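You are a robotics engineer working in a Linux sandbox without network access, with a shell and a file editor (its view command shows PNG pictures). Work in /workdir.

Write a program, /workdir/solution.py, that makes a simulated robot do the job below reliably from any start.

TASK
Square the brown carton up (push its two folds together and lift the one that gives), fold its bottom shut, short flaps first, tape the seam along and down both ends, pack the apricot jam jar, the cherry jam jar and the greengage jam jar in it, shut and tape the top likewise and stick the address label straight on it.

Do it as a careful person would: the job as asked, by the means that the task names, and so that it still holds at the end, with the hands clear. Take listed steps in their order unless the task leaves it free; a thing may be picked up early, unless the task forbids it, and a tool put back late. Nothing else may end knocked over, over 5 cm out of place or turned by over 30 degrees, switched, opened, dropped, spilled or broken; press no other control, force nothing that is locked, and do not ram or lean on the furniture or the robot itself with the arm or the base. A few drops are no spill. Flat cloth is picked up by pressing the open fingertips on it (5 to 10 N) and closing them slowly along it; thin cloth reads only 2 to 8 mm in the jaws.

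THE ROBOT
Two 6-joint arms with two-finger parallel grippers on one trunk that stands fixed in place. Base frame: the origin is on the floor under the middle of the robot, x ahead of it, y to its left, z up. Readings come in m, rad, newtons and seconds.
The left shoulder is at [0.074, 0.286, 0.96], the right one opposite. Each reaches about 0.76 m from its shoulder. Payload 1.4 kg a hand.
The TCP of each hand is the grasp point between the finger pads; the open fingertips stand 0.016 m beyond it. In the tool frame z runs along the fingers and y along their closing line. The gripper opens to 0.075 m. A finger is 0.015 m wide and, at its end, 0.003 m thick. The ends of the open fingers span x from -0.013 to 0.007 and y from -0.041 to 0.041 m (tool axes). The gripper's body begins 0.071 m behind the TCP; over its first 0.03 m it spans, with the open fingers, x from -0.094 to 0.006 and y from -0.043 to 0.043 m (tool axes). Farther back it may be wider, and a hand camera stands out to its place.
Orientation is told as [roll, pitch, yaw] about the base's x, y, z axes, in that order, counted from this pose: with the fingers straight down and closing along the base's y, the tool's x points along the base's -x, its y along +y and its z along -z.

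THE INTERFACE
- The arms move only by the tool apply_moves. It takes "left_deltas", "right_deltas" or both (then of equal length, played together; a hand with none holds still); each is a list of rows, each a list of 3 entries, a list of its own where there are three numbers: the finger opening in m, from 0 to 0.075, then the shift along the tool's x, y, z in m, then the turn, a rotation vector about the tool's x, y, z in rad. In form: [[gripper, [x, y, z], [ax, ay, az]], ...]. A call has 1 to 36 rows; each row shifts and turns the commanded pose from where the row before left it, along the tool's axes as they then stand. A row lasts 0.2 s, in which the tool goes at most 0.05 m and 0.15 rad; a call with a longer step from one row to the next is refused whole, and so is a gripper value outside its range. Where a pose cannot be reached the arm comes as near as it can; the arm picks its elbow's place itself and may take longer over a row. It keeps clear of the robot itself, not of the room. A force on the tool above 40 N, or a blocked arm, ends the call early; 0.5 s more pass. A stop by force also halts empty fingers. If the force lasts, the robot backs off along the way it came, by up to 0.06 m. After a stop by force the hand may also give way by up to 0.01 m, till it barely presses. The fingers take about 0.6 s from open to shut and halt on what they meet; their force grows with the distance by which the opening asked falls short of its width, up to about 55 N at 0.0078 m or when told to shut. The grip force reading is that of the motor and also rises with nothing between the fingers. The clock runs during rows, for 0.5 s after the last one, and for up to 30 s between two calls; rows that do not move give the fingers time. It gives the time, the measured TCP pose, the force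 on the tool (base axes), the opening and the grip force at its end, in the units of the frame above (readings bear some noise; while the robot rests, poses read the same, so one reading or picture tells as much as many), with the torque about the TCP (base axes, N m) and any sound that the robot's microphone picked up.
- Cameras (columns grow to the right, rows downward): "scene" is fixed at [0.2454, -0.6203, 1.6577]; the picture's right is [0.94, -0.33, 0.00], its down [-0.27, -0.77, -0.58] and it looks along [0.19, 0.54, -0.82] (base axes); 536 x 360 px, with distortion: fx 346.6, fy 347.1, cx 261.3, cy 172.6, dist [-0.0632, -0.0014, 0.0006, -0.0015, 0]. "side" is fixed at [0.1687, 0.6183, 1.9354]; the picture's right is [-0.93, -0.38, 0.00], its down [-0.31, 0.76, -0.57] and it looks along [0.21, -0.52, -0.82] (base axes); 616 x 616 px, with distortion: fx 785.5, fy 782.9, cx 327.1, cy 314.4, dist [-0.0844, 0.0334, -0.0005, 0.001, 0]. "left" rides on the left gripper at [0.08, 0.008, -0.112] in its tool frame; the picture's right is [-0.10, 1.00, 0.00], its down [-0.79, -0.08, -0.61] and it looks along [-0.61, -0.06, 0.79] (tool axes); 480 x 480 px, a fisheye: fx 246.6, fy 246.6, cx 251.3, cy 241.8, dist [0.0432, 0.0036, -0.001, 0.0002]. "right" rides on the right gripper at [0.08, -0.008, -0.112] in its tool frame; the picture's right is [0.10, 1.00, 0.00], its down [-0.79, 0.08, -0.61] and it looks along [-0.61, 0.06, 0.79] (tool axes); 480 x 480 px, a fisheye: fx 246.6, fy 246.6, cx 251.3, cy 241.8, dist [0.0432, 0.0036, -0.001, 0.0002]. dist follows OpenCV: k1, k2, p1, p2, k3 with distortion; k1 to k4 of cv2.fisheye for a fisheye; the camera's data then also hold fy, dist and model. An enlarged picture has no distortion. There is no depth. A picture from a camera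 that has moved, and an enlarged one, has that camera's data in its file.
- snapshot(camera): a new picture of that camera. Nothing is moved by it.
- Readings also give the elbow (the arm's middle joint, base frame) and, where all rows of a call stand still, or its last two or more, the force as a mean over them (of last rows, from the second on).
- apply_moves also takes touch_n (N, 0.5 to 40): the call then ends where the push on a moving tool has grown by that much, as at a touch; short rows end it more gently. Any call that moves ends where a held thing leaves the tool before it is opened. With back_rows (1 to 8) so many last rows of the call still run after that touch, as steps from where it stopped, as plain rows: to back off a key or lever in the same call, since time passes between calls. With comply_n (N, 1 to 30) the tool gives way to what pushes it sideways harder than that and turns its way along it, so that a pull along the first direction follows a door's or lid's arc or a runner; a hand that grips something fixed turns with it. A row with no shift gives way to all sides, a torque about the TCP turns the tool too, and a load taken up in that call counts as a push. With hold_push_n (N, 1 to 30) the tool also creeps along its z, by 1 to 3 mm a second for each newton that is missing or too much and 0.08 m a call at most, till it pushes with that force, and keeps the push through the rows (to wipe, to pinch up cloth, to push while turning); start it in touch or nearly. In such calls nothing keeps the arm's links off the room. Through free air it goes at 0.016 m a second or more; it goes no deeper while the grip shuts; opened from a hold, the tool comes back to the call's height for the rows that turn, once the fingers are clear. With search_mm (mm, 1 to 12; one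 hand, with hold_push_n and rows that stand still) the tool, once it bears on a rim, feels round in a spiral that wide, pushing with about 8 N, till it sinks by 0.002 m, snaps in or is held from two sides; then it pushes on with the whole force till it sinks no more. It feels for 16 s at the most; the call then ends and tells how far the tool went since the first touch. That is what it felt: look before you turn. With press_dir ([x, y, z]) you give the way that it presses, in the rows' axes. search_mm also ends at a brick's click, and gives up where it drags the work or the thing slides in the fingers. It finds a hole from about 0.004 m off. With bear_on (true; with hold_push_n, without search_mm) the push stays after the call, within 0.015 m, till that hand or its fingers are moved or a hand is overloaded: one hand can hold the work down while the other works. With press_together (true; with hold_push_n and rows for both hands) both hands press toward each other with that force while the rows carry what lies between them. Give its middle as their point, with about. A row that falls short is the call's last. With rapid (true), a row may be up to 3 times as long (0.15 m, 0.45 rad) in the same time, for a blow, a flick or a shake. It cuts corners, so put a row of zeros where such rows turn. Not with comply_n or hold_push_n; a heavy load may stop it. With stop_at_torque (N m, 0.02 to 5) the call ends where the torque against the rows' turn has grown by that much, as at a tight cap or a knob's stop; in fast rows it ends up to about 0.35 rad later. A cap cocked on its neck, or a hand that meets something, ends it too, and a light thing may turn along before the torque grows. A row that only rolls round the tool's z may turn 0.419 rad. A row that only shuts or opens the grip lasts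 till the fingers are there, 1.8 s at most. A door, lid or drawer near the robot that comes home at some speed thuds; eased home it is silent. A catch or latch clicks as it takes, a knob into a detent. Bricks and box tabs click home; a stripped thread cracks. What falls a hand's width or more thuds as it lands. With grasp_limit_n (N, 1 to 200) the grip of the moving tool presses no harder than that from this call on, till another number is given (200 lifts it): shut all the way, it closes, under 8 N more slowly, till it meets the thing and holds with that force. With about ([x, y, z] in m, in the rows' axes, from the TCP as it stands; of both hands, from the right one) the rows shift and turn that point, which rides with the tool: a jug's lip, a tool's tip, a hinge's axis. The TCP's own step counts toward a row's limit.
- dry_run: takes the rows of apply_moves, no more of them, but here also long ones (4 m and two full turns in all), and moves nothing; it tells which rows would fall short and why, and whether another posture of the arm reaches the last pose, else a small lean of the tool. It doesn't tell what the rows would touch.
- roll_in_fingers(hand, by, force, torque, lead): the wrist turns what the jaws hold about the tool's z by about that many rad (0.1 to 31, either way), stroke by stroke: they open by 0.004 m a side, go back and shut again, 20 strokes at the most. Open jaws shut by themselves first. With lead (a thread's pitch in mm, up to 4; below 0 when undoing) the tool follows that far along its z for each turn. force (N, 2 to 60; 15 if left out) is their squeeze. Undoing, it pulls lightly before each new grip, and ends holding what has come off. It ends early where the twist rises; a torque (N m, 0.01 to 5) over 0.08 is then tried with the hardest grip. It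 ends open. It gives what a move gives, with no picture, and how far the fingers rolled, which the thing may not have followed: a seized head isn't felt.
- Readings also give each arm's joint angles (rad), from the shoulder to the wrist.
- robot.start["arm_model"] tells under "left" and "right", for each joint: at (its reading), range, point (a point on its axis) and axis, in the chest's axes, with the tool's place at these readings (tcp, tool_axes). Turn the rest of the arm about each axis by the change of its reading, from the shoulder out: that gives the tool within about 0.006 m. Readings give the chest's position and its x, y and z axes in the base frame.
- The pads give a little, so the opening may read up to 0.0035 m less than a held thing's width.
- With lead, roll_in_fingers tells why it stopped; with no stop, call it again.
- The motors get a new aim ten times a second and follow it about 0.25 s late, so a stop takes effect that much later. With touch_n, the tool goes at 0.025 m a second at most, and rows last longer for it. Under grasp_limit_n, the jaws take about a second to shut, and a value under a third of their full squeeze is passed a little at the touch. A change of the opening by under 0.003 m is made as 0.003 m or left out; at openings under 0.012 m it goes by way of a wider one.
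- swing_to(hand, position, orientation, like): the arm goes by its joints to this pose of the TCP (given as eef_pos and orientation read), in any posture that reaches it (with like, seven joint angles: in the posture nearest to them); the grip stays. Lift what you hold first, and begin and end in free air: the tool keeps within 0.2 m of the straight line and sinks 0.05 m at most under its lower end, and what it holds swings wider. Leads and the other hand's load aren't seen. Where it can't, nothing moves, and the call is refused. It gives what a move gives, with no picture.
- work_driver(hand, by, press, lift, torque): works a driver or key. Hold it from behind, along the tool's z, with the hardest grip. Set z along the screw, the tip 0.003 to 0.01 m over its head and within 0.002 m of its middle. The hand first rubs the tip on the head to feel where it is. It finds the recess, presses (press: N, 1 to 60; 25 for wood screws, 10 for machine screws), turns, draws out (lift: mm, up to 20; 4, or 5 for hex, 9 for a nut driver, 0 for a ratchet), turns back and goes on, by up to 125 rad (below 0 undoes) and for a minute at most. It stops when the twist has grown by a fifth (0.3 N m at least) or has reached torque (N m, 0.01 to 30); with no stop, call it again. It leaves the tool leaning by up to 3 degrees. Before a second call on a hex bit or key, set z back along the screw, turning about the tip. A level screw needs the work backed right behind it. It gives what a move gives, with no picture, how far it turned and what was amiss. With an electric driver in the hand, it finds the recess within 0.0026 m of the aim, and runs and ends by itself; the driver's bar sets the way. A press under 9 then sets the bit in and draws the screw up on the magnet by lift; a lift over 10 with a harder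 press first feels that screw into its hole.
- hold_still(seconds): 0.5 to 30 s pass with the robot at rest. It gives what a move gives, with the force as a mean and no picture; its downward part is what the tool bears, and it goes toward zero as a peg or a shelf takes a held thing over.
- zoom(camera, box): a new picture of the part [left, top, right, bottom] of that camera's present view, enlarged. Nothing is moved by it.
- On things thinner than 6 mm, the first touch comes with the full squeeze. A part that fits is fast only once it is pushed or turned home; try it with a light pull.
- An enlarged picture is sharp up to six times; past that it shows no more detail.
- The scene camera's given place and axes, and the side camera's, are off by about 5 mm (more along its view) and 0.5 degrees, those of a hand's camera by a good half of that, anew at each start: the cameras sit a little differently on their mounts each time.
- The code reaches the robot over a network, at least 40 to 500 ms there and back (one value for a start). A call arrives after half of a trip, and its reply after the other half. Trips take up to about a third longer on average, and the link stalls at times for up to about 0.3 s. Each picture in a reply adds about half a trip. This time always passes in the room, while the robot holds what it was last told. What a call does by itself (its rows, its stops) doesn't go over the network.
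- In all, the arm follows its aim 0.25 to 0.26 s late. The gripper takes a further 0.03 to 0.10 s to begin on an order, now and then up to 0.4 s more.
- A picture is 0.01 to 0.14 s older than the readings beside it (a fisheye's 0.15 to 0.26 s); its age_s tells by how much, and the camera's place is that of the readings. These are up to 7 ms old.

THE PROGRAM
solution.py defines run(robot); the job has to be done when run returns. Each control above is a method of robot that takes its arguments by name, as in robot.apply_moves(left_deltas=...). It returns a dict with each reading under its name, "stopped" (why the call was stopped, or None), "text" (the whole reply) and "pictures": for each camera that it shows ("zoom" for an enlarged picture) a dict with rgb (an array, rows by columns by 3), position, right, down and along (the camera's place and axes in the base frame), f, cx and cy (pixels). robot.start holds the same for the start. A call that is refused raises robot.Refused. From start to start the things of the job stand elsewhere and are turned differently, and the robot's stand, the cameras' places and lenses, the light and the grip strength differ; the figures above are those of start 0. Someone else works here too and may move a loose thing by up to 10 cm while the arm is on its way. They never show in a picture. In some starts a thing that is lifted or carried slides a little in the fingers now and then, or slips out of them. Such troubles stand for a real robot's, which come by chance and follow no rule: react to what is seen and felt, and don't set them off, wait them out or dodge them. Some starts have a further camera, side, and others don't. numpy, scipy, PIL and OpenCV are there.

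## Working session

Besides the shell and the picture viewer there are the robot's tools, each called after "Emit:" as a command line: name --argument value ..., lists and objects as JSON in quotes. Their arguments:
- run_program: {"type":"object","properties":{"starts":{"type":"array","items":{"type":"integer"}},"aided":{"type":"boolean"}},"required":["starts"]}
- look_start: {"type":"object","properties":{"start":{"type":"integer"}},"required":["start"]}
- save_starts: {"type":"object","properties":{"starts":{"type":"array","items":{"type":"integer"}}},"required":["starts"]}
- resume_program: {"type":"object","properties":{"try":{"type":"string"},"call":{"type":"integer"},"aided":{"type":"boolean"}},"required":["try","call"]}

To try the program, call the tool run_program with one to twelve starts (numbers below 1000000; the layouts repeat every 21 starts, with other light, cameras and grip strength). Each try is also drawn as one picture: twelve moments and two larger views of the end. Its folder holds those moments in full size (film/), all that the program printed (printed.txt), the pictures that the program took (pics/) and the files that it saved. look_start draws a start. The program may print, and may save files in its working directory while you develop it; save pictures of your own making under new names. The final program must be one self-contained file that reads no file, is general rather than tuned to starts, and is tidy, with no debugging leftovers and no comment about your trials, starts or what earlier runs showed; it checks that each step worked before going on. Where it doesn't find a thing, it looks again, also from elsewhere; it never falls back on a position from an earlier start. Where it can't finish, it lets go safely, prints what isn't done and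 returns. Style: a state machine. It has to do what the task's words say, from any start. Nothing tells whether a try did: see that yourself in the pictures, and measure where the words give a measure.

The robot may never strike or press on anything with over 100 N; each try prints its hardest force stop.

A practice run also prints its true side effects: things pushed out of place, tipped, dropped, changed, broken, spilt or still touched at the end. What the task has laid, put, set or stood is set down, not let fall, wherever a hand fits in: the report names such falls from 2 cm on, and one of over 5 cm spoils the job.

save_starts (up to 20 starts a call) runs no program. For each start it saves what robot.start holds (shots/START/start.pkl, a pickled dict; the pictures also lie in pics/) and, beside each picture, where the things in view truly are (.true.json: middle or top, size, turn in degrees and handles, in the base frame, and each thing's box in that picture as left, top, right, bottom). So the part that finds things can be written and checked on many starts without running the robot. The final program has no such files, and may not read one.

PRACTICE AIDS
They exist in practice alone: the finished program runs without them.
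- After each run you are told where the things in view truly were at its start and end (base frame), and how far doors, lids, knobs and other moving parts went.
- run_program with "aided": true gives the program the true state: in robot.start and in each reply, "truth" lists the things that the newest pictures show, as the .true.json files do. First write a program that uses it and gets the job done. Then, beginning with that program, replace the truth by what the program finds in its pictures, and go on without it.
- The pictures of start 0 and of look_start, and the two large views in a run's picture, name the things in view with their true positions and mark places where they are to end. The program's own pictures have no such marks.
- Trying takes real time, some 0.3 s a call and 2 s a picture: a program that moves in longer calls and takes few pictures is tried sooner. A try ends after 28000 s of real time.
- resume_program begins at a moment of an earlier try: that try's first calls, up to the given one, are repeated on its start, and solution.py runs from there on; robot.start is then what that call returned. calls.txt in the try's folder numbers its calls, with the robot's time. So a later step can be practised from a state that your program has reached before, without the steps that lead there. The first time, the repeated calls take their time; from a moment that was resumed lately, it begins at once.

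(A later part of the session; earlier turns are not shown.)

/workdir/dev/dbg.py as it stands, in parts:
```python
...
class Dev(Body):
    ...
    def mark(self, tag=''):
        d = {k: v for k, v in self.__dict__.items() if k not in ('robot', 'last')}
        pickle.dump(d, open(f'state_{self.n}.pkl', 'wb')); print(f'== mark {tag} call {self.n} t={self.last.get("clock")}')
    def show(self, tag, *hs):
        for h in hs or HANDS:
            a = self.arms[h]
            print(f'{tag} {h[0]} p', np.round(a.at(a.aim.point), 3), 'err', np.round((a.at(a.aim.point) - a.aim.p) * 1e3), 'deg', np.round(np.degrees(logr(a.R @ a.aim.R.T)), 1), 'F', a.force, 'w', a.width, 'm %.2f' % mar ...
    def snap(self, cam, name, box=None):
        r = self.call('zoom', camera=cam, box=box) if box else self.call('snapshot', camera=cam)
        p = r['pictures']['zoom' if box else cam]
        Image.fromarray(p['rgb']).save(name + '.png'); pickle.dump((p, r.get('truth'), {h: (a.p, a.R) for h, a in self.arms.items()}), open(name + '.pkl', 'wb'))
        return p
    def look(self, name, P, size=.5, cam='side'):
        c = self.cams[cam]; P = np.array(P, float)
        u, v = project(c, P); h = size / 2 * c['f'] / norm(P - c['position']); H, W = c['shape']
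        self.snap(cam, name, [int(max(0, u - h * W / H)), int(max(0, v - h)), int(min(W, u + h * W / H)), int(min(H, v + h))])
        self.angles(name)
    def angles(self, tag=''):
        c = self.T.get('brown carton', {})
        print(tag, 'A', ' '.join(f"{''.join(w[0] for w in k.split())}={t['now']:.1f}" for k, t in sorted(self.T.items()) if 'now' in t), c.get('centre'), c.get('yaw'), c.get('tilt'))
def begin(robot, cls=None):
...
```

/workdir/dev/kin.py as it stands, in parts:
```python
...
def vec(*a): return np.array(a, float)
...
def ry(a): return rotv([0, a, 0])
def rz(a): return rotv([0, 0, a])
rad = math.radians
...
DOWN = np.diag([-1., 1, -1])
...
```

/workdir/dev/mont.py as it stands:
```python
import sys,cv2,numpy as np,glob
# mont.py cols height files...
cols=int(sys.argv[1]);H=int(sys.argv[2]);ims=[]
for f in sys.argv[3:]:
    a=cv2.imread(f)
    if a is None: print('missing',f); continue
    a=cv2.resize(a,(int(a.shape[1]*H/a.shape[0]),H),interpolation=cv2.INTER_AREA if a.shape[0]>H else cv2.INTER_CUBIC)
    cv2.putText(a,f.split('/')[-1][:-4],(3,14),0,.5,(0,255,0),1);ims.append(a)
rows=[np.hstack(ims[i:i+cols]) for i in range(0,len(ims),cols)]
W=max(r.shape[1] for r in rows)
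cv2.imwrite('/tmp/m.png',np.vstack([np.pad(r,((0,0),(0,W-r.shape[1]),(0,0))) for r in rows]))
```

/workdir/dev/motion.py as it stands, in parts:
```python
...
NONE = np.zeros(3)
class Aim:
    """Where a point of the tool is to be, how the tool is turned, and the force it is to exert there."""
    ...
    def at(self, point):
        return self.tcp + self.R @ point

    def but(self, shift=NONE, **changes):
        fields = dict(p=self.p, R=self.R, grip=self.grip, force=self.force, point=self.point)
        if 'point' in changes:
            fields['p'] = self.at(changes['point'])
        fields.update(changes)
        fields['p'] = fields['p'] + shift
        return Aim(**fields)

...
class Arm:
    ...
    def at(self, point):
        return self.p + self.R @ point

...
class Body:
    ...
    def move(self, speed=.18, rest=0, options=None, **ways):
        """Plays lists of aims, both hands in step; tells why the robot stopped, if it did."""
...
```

```bash
cd /workdir/dev; cat kin.py dbg.py e1.py mk.sh dog.py mock.py
```

```text
import math, time
import numpy as np
import cv2
from scipy.spatial.transform import Rotation as Rot

def vec(*a): return np.array(a, float)
def unit(v):
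    v = np.asarray(v, float); return v / (np.linalg.norm(v) + 1e-12)
def norm(v): return float(np.linalg.norm(v))
def rotv(v): return Rot.from_rotvec(v).as_matrix()
def logr(R): return Rot.from_matrix(R).as_rotvec()
def rx(a): return rotv([a, 0, 0])
def ry(a): return rotv([0, a, 0])
def rz(a): return rotv([0, 0, a])
rad = math.radians
deg = math.degrees
X, Y, Z = np.eye(3)
DOWN = np.diag([-1., 1, -1])
def from_rpy(o): return Rot.from_euler('xyz', o).as_matrix() @ DOWN
def to_rpy(R): return Rot.from_matrix(R @ DOWN).as_euler('xyz')
def frame(z, x=None, y=None):
    z = unit(z)
    if x is not None:
        x = unit(np.asarray(x, float) - np.dot(x, z) * z); y = np.cross(z, x)
    else:
        y = unit(np.asarray(y, float) - np.dot(y, z) * z); x = np.cross(y, z)
    return np.column_stack([x, y, z])

BASE = {'left': vec(.06, .3, .96), 'right': vec(.06, -.3, .96)}
LO = vec(-2.58, -1.535, .035, -1.535, .035, -2.059)
HI = vec(3.01, 2.059, 3.054, 1.535, 3.106, 2.059)
UP, FORE, BEND, L4, L5, OFF = .264, .2523, .2403, .074, .167, .044
def ik(hand, p, R):
    sg = 1 if hand == 'right' else -1
    w = p - OFF * R[:, 0] - L5 * R[:, 2] - BASE[hand]
    az = math.atan2(w[1], w[0])
    f, l = vec(math.cos(az), math.sin(az), 0), vec(-math.sin(az), math.cos(az), 0)
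    z = R[:, 2]
    pitch = math.atan2(z @ f, z[2]) % (2 * math.pi)
    side = math.asin(np.clip(z @ l, -1, 1))
    a5 = -math.cos(pitch) * f + math.sin(pitch) * Z
    roll = math.atan2(np.cross(-a5, R[:, 0]) @ z, -a5 @ R[:, 0])
    r, h = w @ f - .02 - L4 * math.sin(pitch), w[2] - L4 * math.cos(pitch)
    d = math.hypot(r, h)
    c = (d * d - UP * UP - FORE * FORE) / (2 * UP * FORE)
    e = math.acos(np.clip(c, -1, 1))
    q2 = math.atan2(r, h) - math.atan2(FORE * math.sin(e), UP + FORE * math.cos(e))
    q3 = e + BEND
    q = vec(sg * az, q2, q3, pitch - q2 - q3, math.pi / 2 - sg * side, sg * roll)
    return q, UP + FORE - d
def margin(hand, p, R):
    q, slack = ik(hand, p, R)
    return min(np.min(q - LO), np.min(HI - q), slack * 8)
def fk(hand, q):
    sg = 1 if hand == 'right' else -1
    az = sg * q[0]
    f, l = vec(math.cos(az), math.sin(az), 0), vec(-math.sin(az), math.cos(az), 0)
    d = lambda a: math.sin(a) * f + math.cos(a) * Z
    sh = BASE[hand] + .02 * f
    el = sh + UP * d(q[1]); j4 = el + FORE * d(q[1] + q[2] - BEND)
    pitch = q[1] + q[2] + q[3]
    w = j4 + L4 * d(pitch)
    side = -sg * (q[4] - math.pi / 2)
    z = math.cos(side) * d(pitch) + math.sin(side) * l
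    a5 = -math.cos(pitch) * f + math.sin(pitch) * Z
    R = frame(z, x=rotv(z * sg * q[5]) @ -a5)
    return w + L5 * z + OFF * R[:, 0], R, [sh, el, j4, w]
def jacobian(hand, q, point):
    """How a point that rides with the tool moves with each joint."""
    p, R, _ = fk(hand, q)
    local = R.T @ (point - p)
    cols = []
    for e in np.eye(6) * 1e-4:
        p2, R2, _ = fk(hand, q + e)
        cols.append((p2 + R2 @ local - point) / 1e-4)
    return np.column_stack(cols)
def project(cam, P):
    P = np.asarray(P, float); d = P - cam['position']
    x, y, z = d @ cam['right'], d @ cam['down'], d @ cam['along']
    k = cam.get('dist')
    if cam.get('model') == 'fisheye':
        r = np.hypot(x, y) + 1e-12; t = np.arctan2(r, z); t2 = t * t
        s = t * (1 + t2 * (k[0] + t2 * (k[1] + t2 * (k[2] + t2 * k[3])))) / r
        u, v = x * s, y * s
    else:
        u, v = x / z, y / z
        if k is not None:
            r2 = u * u + v * v; s = 1 + r2 * (k[0] + r2 * (k[1] + r2 * k[4]))
            u, v = u * s + 2 * k[2] * u * v + k[3] * (r2 + 2 * u * u), v * s + k[2] * (r2 + 2 * v * v) + 2 * k[3] * u * v
    return np.stack([cam['cx'] + cam['f'] * u, cam['cy'] + cam.get('fy', cam['f']) * v], -1)

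import pickle, json, base64
from PIL import Image
np.set_printoptions(precision=4, suppress=True, linewidth=170)
STATE = None
class Dev(Body):
    n = 0; T = {}
    def call(self, name, **args):
        r = Body.call(self, name, **args); self.n += 1; self.last = r
        if r.get('truth'): self.T = {t['name'].replace('brown carton ', ''): t for t in r['truth']}
        odd = [l for l in r['text'].split('\n') if not l.startswith(('stop', 'clock', 'left_', 'right_', 'chest', 'left joints', 'right joints', 'picture', 'zoom'))]
        if name == 'apply_moves' and (odd or r['stopped']): print(f'[{self.n}]', r['stopped'], [o[:200] for o in odd])
        return r
    def mark(self, tag=''):
        d = {k: v for k, v in self.__dict__.items() if k not in ('robot', 'last')}
        pickle.dump(d, open(f'state_{self.n}.pkl', 'wb')); print(f'== mark {tag} call {self.n} t={self.last.get("clock")}')
    def show(self, tag, *hs):
        for h in hs or HANDS:
            a = self.arms[h]
            print(f'{tag} {h[0]} p', np.round(a.at(a.aim.point), 3), 'err', np.round((a.at(a.aim.point) - a.aim.p) * 1e3), 'deg', np.round(np.degrees(logr(a.R @ a.aim.R.T)), 1), 'F', a.force, 'w', a.width, 'm %.2f' % margin(h, a.aim.tcp, a.aim.R))
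    def snap(self, cam, name, box=None):
        r = self.call('zoom', camera=cam, box=box) if box else self.call('snapshot', camera=cam)
        p = r['pictures']['zoom' if box else cam]
        Image.fromarray(p['rgb']).save(name + '.png'); pickle.dump((p, r.get('truth'), {h: (a.p, a.R) for h, a in self.arms.items()}), open(name + '.pkl', 'wb'))
        return p
    def look(self, name, P, size=.5, cam='side'):
        c = self.cams[cam]; P = np.array(P, float)
        u, v = project(c, P); h = size / 2 * c['f'] / norm(P - c['position']); H, W = c['shape']
        self.snap(cam, name, [int(max(0, u - h * W / H)), int(max(0, v - h)), int(min(W, u + h * W / H)), int(min(H, v + h))])
        self.angles(name)
    def angles(self, tag=''):
        c = self.T.get('brown carton', {})
        print(tag, 'A', ' '.join(f"{''.join(w[0] for w in k.split())}={t['now']:.1f}" for k, t in sorted(self.T.items()) if 'now' in t), c.get('centre'), c.get('yaw'), c.get('tilt'))
def begin(robot, cls=None):
    b = (cls or Dev)(robot); b.last = robot.start
    if STATE:
        import io
        class U(pickle.Unpickler):
            def find_class(s, m, n): return globals()[n] if n in globals() and not m.startswith('numpy') else super().find_class(m, n)
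        b.__dict__.update(U(io.BytesIO(base64.b64decode(STATE))).load())
    else:
        b.cams = {k: {**{a: v for a, v in p.items() if a != 'rgb'}, 'shape': p['rgb'].shape[:2]} for k, p in robot.start['pictures'].items()}
        b.T = b.T0 = {t['name'].replace('brown carton ', ''): t for t in robot.start.get('truth', [])}
    return b
def run(robot):
    b = begin(robot); T = b.T
    def geo():
        T = b.T; c = vec(*T['brown carton']['centre']); yaw = rad(T['brown carton']['yaw']); c[2] = .74
        e = vec(math.cos(yaw), math.sin(yaw), 0); Q = rz(yaw + math.pi/2)
        return c - e*.105, e, -Q @ X, Q
    A, e, n, Q = geo()
    P = lambda s, d, z: A + e*s + n*d + Z*z
    RL = Q @ ry(-.25) @ DOWN
    RR = lambda t: Q @ rz(.5) @ ry(-t) @ rz(-math.pi/2) @ DOWN
    z0 = 0
    R = lambda d, z, t=1.15, f=NONE, s=.24, g=.06: Aim(P(s, d, z + z0), RR(t), g, f, vec(.004, -g/2, .016))
    L = lambda z, f=NONE: Aim(P(.085, 0.0, z), RL, .075, f, TIP)
    b.move(left=[L(.12), L(.03)], right=[R(.145, .15).but(by_joints=True), R(.145, .02)])
    b.move(left=L(.01, -Z*6), right=R(.145, -.003, f=-Z*2), speed=.05); b.show('down')
    z0 = b.right.at(b.right.aim.point)[2] - .74
    b.move(right=R(.142, .003), speed=.04); b.show('hover', 'right')
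    b.move(right=R(.112, .002), left=L(.01, -Z*9 + n), speed=.04); b.show('in', 'right'); b.angles()
    b.snap('right', 'a0'); b.mark()
    b.move(right=R(.115, .010, f=-n*2 + Z), speed=.04); b.show('up', 'right'); b.angles()
    b.move(right=R(.10, .009, f=-n*3 - e, s=.205), left=L(.01, -Z*9 + n*2), speed=.04); b.show('slide', 'right'); b.angles()
    b.move(right=R(.09, .007, f=-n*3 - e, s=.175), speed=.04); b.show('slide', 'right'); b.angles()
    b.snap('right', 'a1'); b.look('a2', P(.2, .05, .03), .4); b.mark()
#!/bin/bash
cd /workdir/dev; (cat "$@"; if [ -n "$RES" ]; then echo "STATE = '$(base64 -w0 /workdir/runs/$RES)'"; fi; sed "s/DOGTIME/${DOG:-600}/g" dog.py) > /workdir/solution.py; python3 -m py_compile /workdir/solution.py && echo ok; date


_run = run
def run(robot):
    import os, signal, threading, traceback
    def bark(*a):
        print('WATCHDOG', flush=True); traceback.print_stack(); raise SystemExit(1)
    try:
        signal.signal(signal.SIGALRM, bark); signal.alarm(DOGTIME)
    except Exception as e:
        print('no alarm', e)
    t = threading.Timer(DOGTIME + 30, lambda: os._exit(3)); t.daemon = True; t.start()
    t0 = time.time()
    import sys, types
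    if __name__ not in sys.modules or not hasattr(sys.modules[__name__], "Arm"):
        m = sys.modules.get(Arm.__module__) or sys.modules.setdefault(Arm.__module__, types.ModuleType(Arm.__module__))
        m.__dict__.update({k: v for k, v in globals().items() if isinstance(v, type) and v.__module__ == Arm.__module__})
    try:
        _run(robot)
    finally:
        t.cancel(); print('wall %.0f s' % (time.time() - t0))
"""Runs /workdir/solution.py on an ideal arm with a frozen world: catches python errors and unreachable poses."""
import sys, os, pickle, json, glob, numpy as np, types
start = int(sys.argv[1]) if len(sys.argv) > 1 else 0
os.makedirs('/tmp/mock', exist_ok=True); os.chdir('/tmp/mock')
m = types.ModuleType('solution'); sys.modules['solution'] = m
exec(compile(open('/workdir/solution.py').read(), 'solution.py', 'exec'), m.__dict__)
S = pickle.load(open(f'/workdir/shots/{start}/start.pkl', 'rb')); T = {}
for f in glob.glob(f'/workdir/shots/{start}/pics/*.true.json'):
    for t in json.load(open(f))['things']: T[t['name']] = t
T.setdefault('red tape gun', {'name': 'red tape gun', 'centre': [.67, -.344, .769], 'yaw': -90., 'handles': [[.653, -.251, .769]]})
S['truth'] = list(T.values())
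worst = {}
oc = m.Arm.command
def cmd(self, aim):
    mg = m.margin(self.hand, aim.tcp, aim.R)
    if mg < worst.get(self.hand, (9,))[0]: worst[self.hand] = (mg, np.round(m.ik(self.hand, aim.tcp, aim.R)[0], 2), np.round(aim.tcp, 3))
    return oc(self, aim)
m.Arm.command = cmd
om = m.Body.move
def move(self, *a, **k):
    worst.clear(); r = om(self, *a, **k)
    for h, w in worst.items():
        if w[0] < .06: print(f'!!! MARGIN line {sys._getframe(1).f_lineno} {sys._getframe(1).f_code.co_name}', h, w)
    return r
m.Body.move = move
oi = m.Arm.read
def read(self, r):
    oi(self, r)
    if hasattr(self, 'aim'):
        self.p, self.R, self.q, self.width = self.aim.tcp, self.aim.R, self.q_aim, self.aim.grip
m.Arm.read = read
m.Dev.show = m.Dev.angles = lambda *a, **k: None
class R:
    start = S; t = 0
    class Refused(Exception): pass
    def rep(s, **k): return {**S, 'text': 'clock', 'clock': round(R.t, 1), **k}
    def apply_moves(s, **k):
        for h in m.HANDS:
            for g, d, w in k.get(h + '_deltas', []): assert np.linalg.norm(d) <= .05 and np.linalg.norm(w) <= .15 and 0 <= g <= .075
        R.t += .7 + .2 * max(len(k.get(h + '_deltas', [])) for h in m.HANDS); return s.rep()
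    def zoom(s, camera, box): return s.rep(pictures={'zoom': S['pictures'][camera]})
    def __getattr__(s, n): return lambda **k: s.rep()
m.run(R()); print('sim time', R.t)
```

View /workdir/start0/pics/000_side.png

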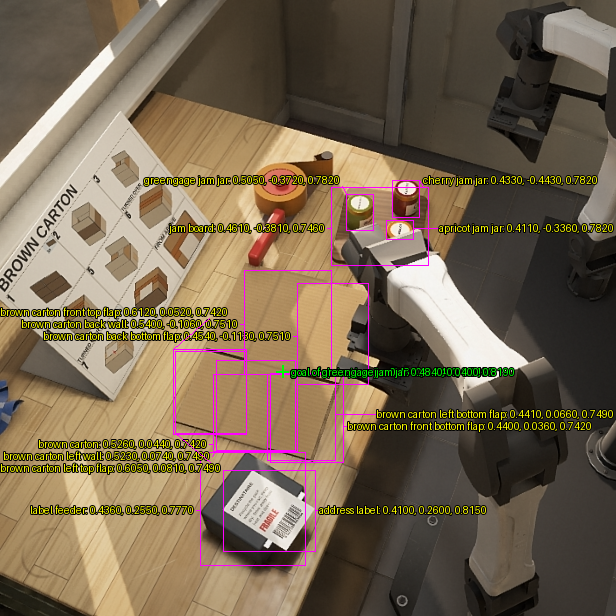

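```bash
cd /workdir; python3 -c "
import json
for t in json.load(open('shots/0/pics/'+[f for f in __import__('os').listdir('shots/0/pics') if f.endswith('side.true.json')][0]))['things']: print(t)
"; ls runs runs/026_start0 pics; tail -30 runs/026_start0/printed.txt
```

```text
{'name': 'brown carton', 'centre': [0.526, 0.044, 0.742], 'size': [0.21, 0.096, 0.004], 'yaw': -85.0, 'tilt': 0, 'foot_top_z': [0.74, 0.744], 'box': [213, 374, 297, 451]}
{'name': 'apricot jam jar', 'centre': [0.411, -0.336, 0.782], 'size': [0.052, 0.052, 0.06], 'yaw': -78.0, 'tilt': 0, 'foot_top_z': [0.752, 0.812], 'box': [386, 220, 413, 239]}
{'name': 'brown carton inside', 'top': [0.484, 0.04, 0.819], 'size': [0.198, 0.138], 'yaw': -85.0}
{'name': 'cherry jam jar', 'centre': [0.433, -0.443, 0.782], 'size': [0.052, 0.052, 0.06], 'yaw': -78.0, 'tilt': 0, 'foot_top_z': [0.752, 0.812], 'box': [392, 180, 419, 217]}
{'name': 'greengage jam jar', 'centre': [0.505, -0.372, 0.782], 'size': [0.052, 0.052, 0.06], 'yaw': -78.0, 'tilt': 0, 'foot_top_z': [0.752, 0.812], 'box': [346, 194, 373, 230]}
{'name': 'address label', 'centre': [0.41, 0.26, 0.815], 'size': [0.076, 0.114, 0.0], 'yaw': -100.0, 'tilt': 0, 'foot_top_z': [0.814, 0.816], 'box': [223, 470, 315, 551]}
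{'name': 'brown carton left bottom flap', 'centre': [0.441, 0.066, 0.749], 'handles': [[0.414, 0.04, 0.749]], 'moves': 'turns', 'axis': [0.09, -1.0, 0.03], 'pivot': [0.479, 0.07, 0.749], 'now': 0.0, 'shut_open': [90.0, 0.0], 'box': [267, 374, 335, 460]}
{'name': 'brown carton front bottom flap', 'centre': [0.44, 0.036, 0.742], 'handles': [[0.407, 0.067, 0.742]], 'moves': 'turns', 'axis': [-0.09, 1.0, 0.0], 'pivot': [0.478, 0.039, 0.742], 'now': 0.0, 'shut_open': [90.0, 0.0], 'box': [270, 373, 343, 462]}
{'name': 'label feeder', 'centre': [0.436, 0.255, 0.777], 'size': [0.12, 0.118, 0.075], 'yaw': -100.0, 'tilt': 0, 'foot_top_z': [0.74, 0.815], 'box': [200, 452, 305, 565]}
{'name': 'jam board', 'centre': [0.461, -0.381, 0.746], 'size': [0.2, 0.17, 0.012], 'yaw': -78.0, 'tilt': 0, 'foot_top_z': [0.74, 0.752], 'box': [331, 187, 428, 265]}
{'name': 'brown carton back bottom flap', 'centre': [0.454, -0.113, 0.751], 'handles': [[0.427, -0.15, 0.751]], 'moves': 'turns', 'axis': [0.09, -1.0, 0.0], 'pivot': [0.492, -0.11, 0.751], 'now': 0.0, 'shut_open': [90.0, 0.0], 'box': [297, 283, 368, 384]}
{'name': 'brown carton left wall', 'centre': [0.523, 0.074, 0.749], 'moves': 'turns', 'axis': [-1.0, -0.09, 0.0], 'pivot': [0.53, -0.001, 0.749], 'now': 2.0, 'shut_open': [90.0, 0.0], 'box': [216, 360, 295, 450]}
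{'name': 'brown carton right bottom flap', 'centre': [0.46, -0.143, 0.744], 'handles': [[0.429, -0.122, 0.743]], 'moves': 'turns', 'axis': [-0.09, 1.0, -0.03], 'pivot': [0.498, -0.14, 0.744], 'now': -0.0, 'shut_open': [90.0, 0.0]}
{'name': 'brown carton back wall', 'centre': [0.54, -0.106, 0.751], 'moves': 'turns', 'axis': [-1.0, -0.09, 0.0], 'pivot': [0.549, -0.21, 0.748], 'now': 178.0, 'shut_open': [90.0, 0.0], 'box': [244, 270, 331, 374]}
{'name': 'brown carton left top flap', 'centre': [0.605, 0.081, 0.749], 'handles': [[0.635, 0.084, 0.749]], 'moves': 'turns', 'axis': [-0.09, 1.0, -0.03], 'pivot': [0.567, 0.078, 0.749], 'now': 0.0, 'shut_open': [90.0, 0.0], 'box': [175, 351, 246, 433]}
{'name': 'brown carton front top flap', 'centre': [0.612, 0.052, 0.742], 'handles': [[0.642, 0.054, 0.742]], 'moves': 'turns', 'axis': [0.09, -1.0, 0.0], 'pivot': [0.574, 0.048, 0.742], 'now': 0.0, 'shut_open': [90.0, 0.0], 'box': [173, 349, 246, 434]}
pics:

runs:
002_start0
003_start0
004_start0
005_start0
006_start0
006_start3
007_start0
007_start3
008_start0
009_start0
010_start0
011_start0
012_start0
013_start0
014_start0
015_start0
016_start0
017_start0
018_start0
019_start0
020_start0
021_start0
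022_start0
023_start0
024_start0
025_start0
026_start0

runs/026_start0:
a0.pkl
a0.png
a1.pkl
a1.png
a2.pkl
a2.png
calls.txt
film
film.png
pics
printed.txt
solution.py
state_10.pkl
state_5.pkl
down l p [0.52  0.068 0.751] err [-4.  4.  1.] deg [0.4 1.1 0.1] F [ 0.3  0.6 13.3] w 0.0748 m 0.27
down r p [ 0.386 -0.103  0.732] err [-7. -0. -5.] deg [ 0.5  4.6 -0.3] F [ -6.5 -10.6  24.6] w 0.0586 m -0.07
hover r p [ 0.387 -0.103  0.732] err [-10.  -1.  -3.] deg [ 1.   4.8 -0.3] F [ -8.1 -11.2  22.6] w 0.0589 m -0.07
in r p [ 0.419 -0.096  0.736] err [-7.  4.  2.] deg [0.3 0.8 1.5] F [-3.5 -1.5  1.2] w 0.06 m 0.07
 A bbf=0.3 btf=0.5 bw=178.0 fbf=0.1 ftf=0.0 lbf=0.0 ltf=0.0 lw=2.0 rbf=-0.1 [0.526, 0.044, 0.742] -85.0 0
== mark  call 5 t=None
up r p [ 0.42  -0.097  0.741] err [-3.  3. -1.] deg [0.2 0.4 1.2] F [-1.3  0.8 -2.4] w 0.06 m 0.08
 A bbf=-3.3 btf=0.5 bw=178.0 fbf=0.1 ftf=0.0 lbf=0.0 ltf=0.0 lw=2.0 rbf=-0.0 [0.526, 0.044, 0.742] -85.0 0
slide r p [ 0.438 -0.08   0.737] err [  3. -15.  -4.] deg [-1.3  0.3 -3.1] F [-8.5 -8.2  3.6] w 0.06 m 0.16
 A bbf=-2.4 btf=0.5 bw=178.0 fbf=0.1 ftf=0.1 lbf=0.0 ltf=0.0 lw=2.0 rbf=-0.1 [0.535, 0.051, 0.742] -82.0 0
slide r p [ 0.453 -0.059  0.736] err [ 10. -25.  -3.] deg [-2.2 -0.5 -5. ] F [ -9.3 -10.4   7.4] w 0.06 m 0.22
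 A bbf=-2.2 btf=0.4 bw=178.0 fbf=0.0 ftf=0.1 lbf=0.0 ltf=0.0 lw=2.0 rbf=-0.1 [0.545, 0.062, 0.742] -79.0 0
a2 A bbf=-2.1 btf=0.4 bw=178.0 fbf=0.0 ftf=0.1 lbf=0.0 ltf=0.0 lw=2.0 [0.545, 0.062, 0.742] -79.0 0
== mark  call 10 t=None
wall 37 s
```

```bash
cd /workdir/dev; cat > e1.py <<'EOF'
def run(robot):
    b = begin(robot); T = b.T
    def geo():
        T = b.T; c = vec(*T['brown carton']['centre']); yaw = rad(T['brown carton']['yaw']); c[2] = .74
        e = vec(math.cos(yaw), math.sin(yaw), 0); Q = rz(yaw + math.pi/2)
        return c - e*.105, e, -Q @ X, Q
    A, e, n, Q = geo()
    P = lambda s, d, z: A + e*s + n*d + Z*z
    g = .06
    RR = lambda t: Q @ rz(.3) @ ry(-t) @ rz(-math.pi/2) @ DOWN
    RL = lambda t: Q @ rz(-.35) @ ry(-t) @ rz(math.pi/2) @ DOWN
    z0 = [0, 0]
    R = lambda d, z, f=NONE, t=.95, s=.26: Aim(P(s, d, z + z0[1]), RR(t), g, f, vec(-.003, -g/2-.003, .016))
    L = lambda d, z, f=NONE, t=.8, s=.12: Aim(P(s, d, z + z0[0]), RL(t), g, f, vec(-.003, g/2+.003, .016))
    b.move(left=[L(.145, .15).but(by_joints=True), L(.145, .02)], right=[R(.145, .15).but(by_joints=True), R(.145, .02)]); b.show('above')
    b.move(left=L(.145, -.003, -Z*2), right=R(.145, -.003, -Z*2), speed=.05); b.show('down')
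    z0[:] = [a.at(a.aim.point)[2] - .74 for a in (b.left, b.right)]
    b.move(left=L(.14, .008), right=R(.14, .003), speed=.04); b.show('hover')
    b.snap('left', 'a0'); b.snap('right', 'a1'); b.mark()
    b.move(left=L(.112, .007), speed=.04); b.show('in'); b.angles()
    b.move(left=L(.112, .003, -Z*6), speed=.04); b.show('pin'); b.angles()
    b.snap('left', 'a2'); b.mark()
    b.move(right=R(.112, .002, -n*2), speed=.04); b.show('in'); b.angles()
    b.snap('right', 'a3'); b.mark()
    for z in .012, .025, .04, .06:
        b.move(right=R(.112, z, -n*2 + Z*1), speed=.04); b.show('up'); b.angles()
    b.snap('right', 'a4'); b.look('a5', P(.2, .05, .03), .4); b.mark()
EOF
DOG=200 ./mk.sh kin.py motion.py dbg.py e1.py; timeout 60 python3 mock.py
```

```text
ok
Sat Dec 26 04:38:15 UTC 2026
== mark  call 5 t=7.3
== mark  call 8 t=10.5
== mark  call 10 t=12.2
== mark  call 16 t=17.4
wall 1 s
sim time 17.4
```

Emit:
run_program --starts '[0]' --aided true

```text
start 0: the program ran to its end; ended at 20 s after 16 calls; force stops 0; side effects: parcel front bottom is still touched; picture: runs/027_start0/film.png
truly, at the start (base frame, m): brown carton middle [0.526, 0.044, 0.742], turned -85.0 degrees; apricot jam jar middle [0.411, -0.336, 0.782], turned -78.0 degrees; brown carton inside top [0.484, 0.04, 0.819], turned -85.0 degrees; cherry jam jar middle [0.433, -0.443, 0.782], turned -78.0 degrees; greengage jam jar middle [0.505, -0.372, 0.782], turned -78.0 degrees; address label middle [0.41, 0.26, 0.815], turned -100.0 degrees; brown carton left bottom flap middle [0.441, 0.066, 0.749], turned to 0.0 degrees (shut 90.0, open 0.0); brown carton front bottom flap middle [0.44, 0.036, 0.742], turned to 0.0 degrees (shut 90.0, open 0.0);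 label feeder middle [0.436, 0.255, 0.777], turned -100.0 degrees; jam board middle [0.461, -0.381, 0.746], turned -78.0 degrees; brown carton back bottom flap middle [0.454, -0.113, 0.751], turned to 0.0 degrees (shut 90.0, open 0.0); brown carton left wall middle [0.523, 0.074, 0.749], turned to 2.0 degrees (shut 90.0, open 0.0); brown carton right bottom flap middle [0.46, -0.143, 0.744], turned to -0.0 degrees (shut 90.0, open 0.0); brown carton back wall middle [0.54, -0.106, 0.751], turned to 178.0 degrees (shut 90.0, open 0.0); brown carton left top flap middle [0.605, 0.081, 0.749], turned to 0.0 degrees (shut 90.0, open 0.0); brown carton front top flap middle [0.612, 0.052, 0.742], turned to 0.0 degrees (shut 90.0, open 0.0)
truly, at the end (base frame, m): brown carton middle [0.536, 0.042, 0.742], turned -86.0 degrees; apricot jam jar middle [0.411, -0.336, 0.782], turned -78.0 degrees; brown carton inside top [0.494, 0.039, 0.819], turned -86.0 degrees; cherry jam jar middle [0.433, -0.443, 0.782], turned -78.0 degrees; greengage jam jar middle [0.505, -0.372, 0.782], turned -78.0 degrees; address label middle [0.41, 0.26, 0.815], turned -100.0 degrees; brown carton front bottom flap middle [0.45, 0.036, 0.742], turned to 0.1 degrees (shut 90.0, open 0.0); brown carton left bottom flap middle [0.452, 0.066, 0.748], turned to 0.3 degrees (shut 90.0, open 0.0); brown carton back bottom flap middle [0.462, -0.114, 0.751], turned to -0.2 degrees (shut 90.0, open 0.0); brown carton right bottom flap middle [0.468, -0.143, 0.744], turned to 0.0 degrees (shut 90.0, open 0.0); brown carton left wall middle [0.534, 0.072, 0.748], turned to 2.0 degrees (shut 90.0, open 0.0); brown carton back wall middle [0.548, -0.107, 0.751], turned to 178.0 degrees (shut 90.0, open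 0.0); brown carton front top flap middle [0.622, 0.049, 0.742], turned to 0.4 degrees (shut 90.0, open 0.0); brown carton left top flap middle [0.616, 0.079, 0.749], turned to 0.0 degrees (shut 90.0, open 0.0); brown carton back top flap middle [0.634, -0.1, 0.751], turned to 0.8 degrees (shut 90.0, open 0.0); label feeder middle [0.436, 0.255, 0.777], turned -100.0 degrees
truly, parts that move: brown carton left bottom flap turns from 90 (shut) to 0 (open) degrees: 0 at the start, 0 to 0.5 on the way, 0.3 at the end; brown carton front bottom flap turns from 90 (shut) to 0 (open) degrees: 0 at the start, -4.9 to 0.1 on the way, 0.1 at the end; brown carton back bottom flap turns from 90 (shut) to 0 (open) degrees: 0 at the start, -6.8 to 0 on the way, -0.2 at the end; brown carton left wall turns from 90 (shut) to 0 (open) degrees: 2 at the start, 2 to 8.5 on the way, 2 at the end; brown carton right bottom flap turns from 90 (shut) to 0 (open) degrees: -0 at the start, -0.1 to -0 on the way, 0 at the end; brown carton back wall turns from 90 (shut) to 0 (open) degrees: 178 at the start, 171.5 to 178 on the way, 178 at the end; brown carton left top flap turns from 90 (shut) to 0 (open) degrees: 0 at the start, 0 to 0 on the way, 0 at the end; brown carton front top flap turns from 90 (shut) to 0 (open) degrees: 0 at the start, 0 to 0.7 on the way, 0.4 at the end
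.5 -2. ] w 0.06 m 0.14
hover r p [ 0.402 -0.119  0.733] err [ 2.  4. -0.] deg [0.6 0.1 0.6] F [-1.5 -0.4  1.7] w 0.06 m 0.35
== mark  call 5 t=None
in l p [0.416 0.016 0.748] err [ 1. -3.  3.] deg [-0.7 -0.1 -0.2] F [-3.2  2.2  2.7] w 0.06 m 0.19
in r p [ 0.402 -0.119  0.733] err [ 2.  4. -0.] deg [0.6 0.1 0.6] F [-0.4  0.8  1.5] w 0.06 m 0.35
 A bbf=0.0 btf=0.5 bw=178.0 fbf=-0.0 ftf=0.0 lbf=0.4 ltf=0.0 lw=2.0 rbf=-0.0 [0.535, 0.041, 0.742] -86.0 0
pin l p [0.413 0.018 0.74 ] err [-2. -1. -1.] deg [-0.   0.8 -0.9] F [-2.8  2.1 10.2] w 0.0597 m 0.19
pin r p [ 0.402 -0.119  0.733] err [ 2.  4. -0.] deg [0.6 0.1 0.6] F [-0.6  0.8  0.9] w 0.06 m 0.35
 A bbf=0.0 btf=0.5 bw=178.0 fbf=-0.1 ftf=0.0 lbf=0.5 ltf=0.0 lw=2.0 rbf=-0.0 [0.535, 0.041, 0.742] -86.0 0
== mark  call 8 t=None
in l p [0.415 0.018 0.741] err [-0. -2. -0.] deg [-0.2  0.5 -0.9] F [-0.7 -0.2  6.6] w 0.0597 m 0.19
in r p [ 0.429 -0.119  0.734] err [2. 2. 1.] deg [ 0.1 -0.3  0.3] F [-3.   0.   2.4] w 0.06 m 0.45
 A bbf=-0.1 btf=0.5 bw=178.0 fbf=-0.1 ftf=0.0 lbf=0.5 ltf=0.0 lw=2.0 rbf=-0.1 [0.536, 0.042, 0.742] -86.0 0
== mark  call 10 t=None
up l p [0.415 0.018 0.741] err [-0. -2. -0.] deg [-0.2  0.5 -0.9] F [-2.7  2.5  7.4] w 0.0597 m 0.19
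up r p [ 0.43  -0.118  0.745] err [2. 2. 3.] deg [ 0.5 -0.9  0.3] F [-0.4  0.8 -3.5] w 0.06 m 0.48
 A bbf=-4.3 btf=0.5 bw=177.2 fbf=-2.3 ftf=0.1 lbf=0.5 ltf=0.0 lw=2.8 rbf=-0.1 [0.536, 0.042, 0.743] -86.0 1
up l p [0.415 0.018 0.741] err [-0. -2. -0.] deg [-0.2  0.5 -0.9] F [-1.7  1.2  8.1] w 0.0597 m 0.19
up r p [ 0.429 -0.119  0.755] err [ 1.  1. -0.] deg [ 0.4 -0.6  0.3] F [ 0.4  1.5 -2.9] w 0.06 m 0.47
 A bbf=-5.3 btf=0.5 bw=175.1 fbf=-3.6 ftf=0.3 lbf=0.5 ltf=0.0 lw=4.9 rbf=-0.1 [0.536, 0.042, 0.744] -86.0 1
up l p [0.416 0.018 0.741] err [-0. -2. -0.] deg [-0.3  0.5 -0.9] F [-2.1  1.1  7.5] w 0.0597 m 0.19
up r p [ 0.429 -0.119  0.77 ] err [ 1.  1. -1.] deg [ 0.2 -0.3  0.3] F [ 0.5  1.  -3.2] w 0.0603 m 0.46
 A bbf=-6.8 btf=0.5 bw=171.5 fbf=-4.9 ftf=0.7 lbf=0.5 ltf=0.0 lw=8.5 rbf=-0.1 [0.536, 0.042, 0.745] -86.0 2
up l p [0.416 0.018 0.741] err [ 0. -2. -0.] deg [-0.3  0.4 -0.9] F [-1.2  1.5  5.8] w 0.0597 m 0.19
up r p [ 0.439 -0.117  0.803] err [11.  4. 13.] deg [ 1.2 -3.3  0.2] F [ 1.7  0.2 -1.5] w 0.06 m 0.46
 A bbf=-0.2 btf=0.8 bw=178.0 fbf=0.1 ftf=0.4 lbf=0.3 ltf=0.0 lw=2.0 rbf=0.0 [0.536, 0.042, 0.742] -86.0 0
a5 A bbf=-0.2 btf=0.8 bw=178.0 fbf=0.1 ftf=0.4 lbf=0.3 ltf=0.0 lw=2.0 rbf=0.0 [0.536, 0.042, 0.742] -86.0 0
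== mark  call 16 t=None
wall 43 s
```

```bash
cd /workdir/dev
cp e1.py e_pinhook.py; cat > e1.py <<'EOF'
def run(robot):
    b = begin(robot); T = b.T0
    c = vec(*T['brown carton']['centre']); yaw = rad(T['brown carton']['yaw']); c[2] = .74
    e = vec(math.cos(yaw), math.sin(yaw), 0); Q = rz(yaw + math.pi/2); n = -Q @ X
    A = c - e*.105
    P = lambda s, d, z: A + e*s + n*d + Z*z
    g = .06
    RR = lambda t: Q @ rz(.3) @ ry(-t) @ rz(-math.pi/2) @ DOWN
    RL = lambda t: Q @ rz(-.35) @ ry(-t) @ rz(math.pi/2) @ DOWN
    z0 = [b.left.aim.p[2] - .743, b.right.aim.p[2] - .742]; print(z0)
    R = lambda d, z, f=NONE, t=.95, s=.26: Aim(P(s, d, z + z0[1]), RR(t), g, f, vec(-.003, -g/2-.003, .016))
    L = lambda d, z, f=NONE, t=.8, s=.12: Aim(P(s, d, z + z0[0]), RL(t), g, f, vec(-.003, g/2+.003, .016))
    b.move(right=[R(.112, .014, -n*2 + Z), R(.095, .016, -n*2 + Z), R(.085, .035, -n*2 + Z*2, t=1.05)], speed=.04); b.show('in'); b.angles()
    b.snap('right', 'a0'); b.look('a1', P(.2, .05, .03), .4); b.mark()
    b.move(left=L(.09, .003, -Z*6 - n*5, t=.95), speed=.03); b.show('pin in'); b.angles()
    b.snap('left', 'a2'); b.mark()
    arc = lambda th, f: R(.085, .15*math.sin(rad(th)) - .01, -n*1 + Z*f, t=1.05, s=.11 + .15*math.cos(rad(th)))
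    b.move(left=L(.09, .003, -Z*10, t=.95), speed=.04)
    for th in 20, 25, 30, 35, 40, 45:
        b.move(right=arc(th, 3), speed=.04); b.show(f'up{th}'); b.angles()
    b.look('a3', P(.2, .05, .03), .4); b.mark()
    for th in 35, 25, 15, 8:
        b.move(right=arc(th, 0), speed=.04); b.show(f'dn{th}', 'right'); b.angles()
EOF
RES=027_start0/state_10.pkl DOG=200 ./mk.sh kin.py motion.py dbg.py e1.py; timeout 60 python3 mock.py
```

```text
ok
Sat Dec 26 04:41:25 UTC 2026
[np.float64(-0.002145594022821662), np.float64(-0.009619796973638906)]
== mark  call 13 t=2.5
== mark  call 15 t=5.0
== mark  call 23 t=14.3
wall 1 s
sim time 20.100000000000005
```

Emit:
resume_program --try "027_start0" --call 10 --aided true

```text
start 0: the program ran to its end; ended at 35 s after 17 calls; force stops 1, the hardest at 40 N; side effects: none; picture: runs/028_start0/film.png
truly, at the start (base frame, m): brown carton middle [0.526, 0.044, 0.742], turned -85.0 degrees; apricot jam jar middle [0.411, -0.336, 0.782], turned -78.0 degrees; brown carton inside top [0.484, 0.04, 0.819], turned -85.0 degrees; cherry jam jar middle [0.433, -0.443, 0.782], turned -78.0 degrees; greengage jam jar middle [0.505, -0.372, 0.782], turned -78.0 degrees; address label middle [0.41, 0.26, 0.815], turned -100.0 degrees; brown carton left bottom flap middle [0.441, 0.066, 0.749], turned to 0.0 degrees (shut 90.0, open 0.0); brown carton front bottom flap middle [0.44, 0.036, 0.742], turned to 0.0 degrees (shut 90.0, open 0.0); label feeder middle [0.436, 0.255, 0.777], turned -100.0 degrees; jam board middle [0.461, -0.381, 0.746], turned -78.0 degrees; brown carton back bottom flap middle [0.454, -0.113, 0.751], turned to 0.0 degrees (shut 90.0, open 0.0); brown carton left wall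 middle [0.523, 0.074, 0.749], turned to 2.0 degrees (shut 90.0, open 0.0); brown carton right bottom flap middle [0.46, -0.143, 0.744], turned to -0.0 degrees (shut 90.0, open 0.0); brown carton back wall middle [0.54, -0.106, 0.751], turned to 178.0 degrees (shut 90.0, open 0.0); brown carton left top flap middle [0.605, 0.081, 0.749], turned to 0.0 degrees (shut 90.0, open 0.0); brown carton front top flap middle [0.612, 0.052, 0.742], turned to 0.0 degrees (shut 90.0, open 0.0)
truly, at the end (base frame, m): brown carton middle [0.564, 0.058, 0.742], turned -79.0 degrees; apricot jam jar middle [0.411, -0.336, 0.782], turned -78.0 degrees; brown carton inside top [0.523, 0.05, 0.819], turned -79.0 degrees; cherry jam jar middle [0.433, -0.443, 0.782], turned -78.0 degrees; greengage jam jar middle [0.505, -0.372, 0.782], turned -78.0 degrees; address label middle [0.41, 0.26, 0.815], turned -100.0 degrees; brown carton back bottom flap middle [0.507, -0.106, 0.752], turned to -0.8 degrees (shut 90.0, open 0.0); brown carton front bottom flap middle [0.479, 0.042, 0.742], turned to -0.6 degrees (shut 90.0, open 0.0); brown carton left bottom flap middle [0.477, 0.072, 0.748], turned to 1.0 degrees (shut 90.0, open 0.0); brown carton right bottom flap middle [0.516, -0.134, 0.746], turned to 1.1 degrees (shut 90.0, open 0.0); brown carton back wall middle [0.592, -0.09, 0.751], turned to 178.0 degrees (shut 90.0, open 0.0); brown carton left wall middle [0.558, 0.087, 0.748], turned to 2.0 degrees (shut 90.0, open 0.0); brown carton back top flap middle [0.676, -0.074, 0.751], turned to 0.2 degrees (shut 90.0, open 0.0); brown carton left top flap middle [0.639, 0.103, 0.748], turned to -0.3 degrees (shut 90.0, open 0.0); brown carton front top flap middle [0.649,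 0.074, 0.742], turned to 0.7 degrees (shut 90.0, open 0.0); label feeder middle [0.436, 0.255, 0.777], turned -100.0 degrees
truly, parts that move: brown carton left bottom flap turns from 90 (shut) to 0 (open) degrees: 0 at the start, 0 to 1.7 on the way, 1 at the end; brown carton front bottom flap turns from 90 (shut) to 0 (open) degrees: 0 at the start, -1.4 to 0 on the way, -0.6 at the end; brown carton back bottom flap turns from 90 (shut) to 0 (open) degrees: 0 at the start, -3.3 to 0 on the way, -0.8 at the end; brown carton left wall turns from 90 (shut) to 0 (open) degrees: 2 at the start, 2 to 2.1 on the way, 2 at the end; brown carton right bottom flap turns from 90 (shut) to 0 (open) degrees: -0 at the start, -0.1 to 1.1 on the way, 1.1 at the end; brown carton back wall turns from 90 (shut) to 0 (open) degrees: 178 at the start, 177.9 to 178 on the way, 178 at the end; brown carton left top flap turns from 90 (shut) to 0 (open) degrees: 0 at the start, -0.5 to 0 on the way, -0.3 at the end; brown carton front top flap turns from 90 (shut) to 0 (open) degrees: 0 at the start, 0 to 0.9 on the way, 0.7 at the end
5] w 0.0592 m 0.25
up25 r p [ 0.47  -0.099  0.809] err [16.  4. 25.] deg [ 2.2 -5.  -0.9] F [ 0.9  0.2 -1.1] w 0.06 m 0.50
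 A bbf=-0.8 btf=0.2 bw=178.0 fbf=-0.6 ftf=0.7 lbf=1.0 ltf=-0.3 lw=2.0 rbf=1.1 [0.564, 0.058, 0.742] -79.0 0
up30 l p [0.423 0.023 0.735] err [-15.   2.  -6.] deg [ 1.5  2.9 -1.3] F [-14.6   7.   24. ] w 0.0592 m 0.25
up30 r p [ 0.47  -0.093  0.821] err [17.  5. 25.] deg [ 2.4 -5.3 -0.8] F [-0.9 -0.3 -2.3] w 0.06 m 0.49
 A bbf=-0.8 btf=0.2 bw=178.0 fbf=-0.6 ftf=0.7 lbf=1.0 ltf=-0.3 lw=2.0 rbf=1.1 [0.564, 0.058, 0.742] -79.0 0
up35 l p [0.423 0.023 0.735] err [-15.   2.  -6.] deg [ 1.5  2.9 -1.3] F [-13.9   9.3  24.7] w 0.0592 m 0.25
up35 r p [ 0.473 -0.086  0.836] err [20.  5. 30.] deg [ 2.6 -5.8 -0.7] F [ 0.  -0.9 -1.9] w 0.06 m 0.48
 A bbf=-0.8 btf=0.2 bw=178.0 fbf=-0.6 ftf=0.7 lbf=1.0 ltf=-0.3 lw=2.0 rbf=1.1 [0.564, 0.058, 0.742] -79.0 0
up40 l p [0.423 0.023 0.735] err [-15.   2.  -6.] deg [ 1.5  2.9 -1.3] F [-14.4   7.5  24.3] w 0.0592 m 0.25
up40 r p [ 0.471 -0.077  0.847] err [20.  6. 30.] deg [ 2.9 -5.7 -0.5] F [ 0.  -0.8 -1.2] w 0.06 m 0.47
 A bbf=-0.8 btf=0.2 bw=178.0 fbf=-0.6 ftf=0.7 lbf=1.0 ltf=-0.3 lw=2.0 rbf=1.1 [0.564, 0.058, 0.742] -79.0 0
up45 l p [0.423 0.023 0.735] err [-15.   2.  -6.] deg [ 1.5  2.9 -1.3] F [-14.8   7.9  25.3] w 0.0592 m 0.25
up45 r p [ 0.47  -0.067  0.856] err [19.  7. 29.] deg [ 3.2 -5.7 -0.7] F [ 0.1 -1.1 -0.4] w 0.06 m 0.45
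 A bbf=-0.8 btf=0.2 bw=178.0 fbf=-0.6 ftf=0.7 lbf=1.0 ltf=-0.3 lw=2.0 rbf=1.1 [0.564, 0.058, 0.742] -79.0 0
a3 A bbf=-0.8 btf=0.2 bw=178.0 fbf=-0.6 ftf=0.7 lbf=1.0 ltf=-0.3 lw=2.0 rbf=1.1 [0.564, 0.058, 0.742] -79.0 0
== mark  call 23 t=None
dn35 r p [ 0.458 -0.092  0.811] err [ 5. -1.  5.] deg [ 0.3 -0.9 -0.6] F [ 1.1 -0.5  1. ] w 0.06 m 0.48
 A bbf=-0.8 btf=0.2 bw=178.0 fbf=-0.6 ftf=0.7 lbf=1.0 ltf=-0.3 lw=2.0 rbf=1.1 [0.564, 0.058, 0.742] -79.0 0
dn25 r p [ 0.457 -0.105  0.787] err [ 4. -1.  3.] deg [ 0.  -0.7 -0.6] F [0.4 0.8 0.2] w 0.06 m 0.50
 A bbf=-0.8 btf=0.2 bw=178.0 fbf=-0.6 ftf=0.7 lbf=1.0 ltf=-0.3 lw=2.0 rbf=1.1 [0.564, 0.058, 0.742] -79.0 0
dn15 r p [ 0.461 -0.112  0.764] err [6. 0. 5.] deg [ 0.2 -1.1 -0.3] F [-1.2  0.   1.1] w 0.06 m 0.42
 A bbf=-0.8 btf=0.2 bw=178.0 fbf=-0.6 ftf=0.7 lbf=1.0 ltf=-0.3 lw=2.0 rbf=1.1 [0.564, 0.058, 0.742] -79.0 0
dn8 r p [ 0.461 -0.116  0.745] err [ 6. -0.  4.] deg [ 0.2 -1.1 -0.3] F [-1.1  0.   2.2] w 0.06 m 0.34
 A bbf=-0.8 btf=0.2 bw=178.0 fbf=-0.6 ftf=0.7 lbf=1.0 ltf=-0.3 lw=2.0 rbf=1.1 [0.564, 0.058, 0.742] -79.0 0
wall 51 s
```

```bash
cd /workdir; head -14 runs/028_start0/printed.txt; python3 dev/mont.py 3 480 runs/027_start0/a0.png runs/027_start0/a2.png runs/027_start0/a3.png runs/027_start0/a1.png runs/028_start0/a0.png runs/028_start0/a1.png
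```

```text
[np.float64(-0.002145594022821662), np.float64(-0.009619796973638906)]
in l p [0.416 0.02  0.737] err [-0.  0. -3.] deg [ 0.1  0.9 -0.7] F [-3.1  2.5  9.7] w 0.0597 m 0.19
in r p [ 0.463 -0.117  0.773] err [8. 1. 8.] deg [ 0.1 -2.1 -0.1] F [ 0.   0.3 -2.1] w 0.06 m 0.44
 A bbf=-2.9 btf=0.1 bw=178.0 fbf=-1.4 ftf=0.7 lbf=1.6 ltf=-0.3 lw=2.0 rbf=-0.1 [0.554, 0.051, 0.761] -82.0 9
a1 A bbf=-2.9 btf=0.1 bw=178.0 fbf=-1.4 ftf=0.7 lbf=1.6 ltf=-0.3 lw=2.0 rbf=-0.1 [0.554, 0.051, 0.76] -82.0 9
== mark  call 13 t=None
[14] stopped in row 9 (left hand): the force on the tool passed its limit at 40 N (the readings are from after the stop); the commanded pose is now the measured one []
pin in l p [0.431 0.017 0.774] err [0. 0. 0.] deg [0. 0. 0.] F [-2.2  1.9  3. ] w 0.0597 m 0.23
pin in r p [ 0.464 -0.112  0.812] err [0. 0. 0.] deg [0. 0. 0.] F [-0.3  0.  -0.5] w 0.06 m 0.41
 A bbf=-3.3 btf=0.0 bw=178.0 fbf=-1.4 ftf=0.8 lbf=1.7 ltf=-0.3 lw=2.0 rbf=-0.1 [0.557, 0.052, 0.764] -82.0 10
== mark  call 15 t=None
up20 l p [0.423 0.023 0.735] err [-15.   2.  -6.] deg [ 1.4  2.9 -1.2] F [-14.    7.4  24. ] w 0.0592 m 0.25
up20 r p [ 0.466 -0.109  0.786] err [12.  0. 14.] deg [ 1.  -3.2 -1.1] F [ 0.4 -0.1 -1.4] w 0.06 m 0.47
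 A bbf=-2.9 btf=0.0 bw=177.9 fbf=-1.4 ftf=0.9 lbf=1.7 ltf=-0.5 lw=2.1 rbf=-0.1 [0.559, 0.055, 0.763] -82.0 8
```

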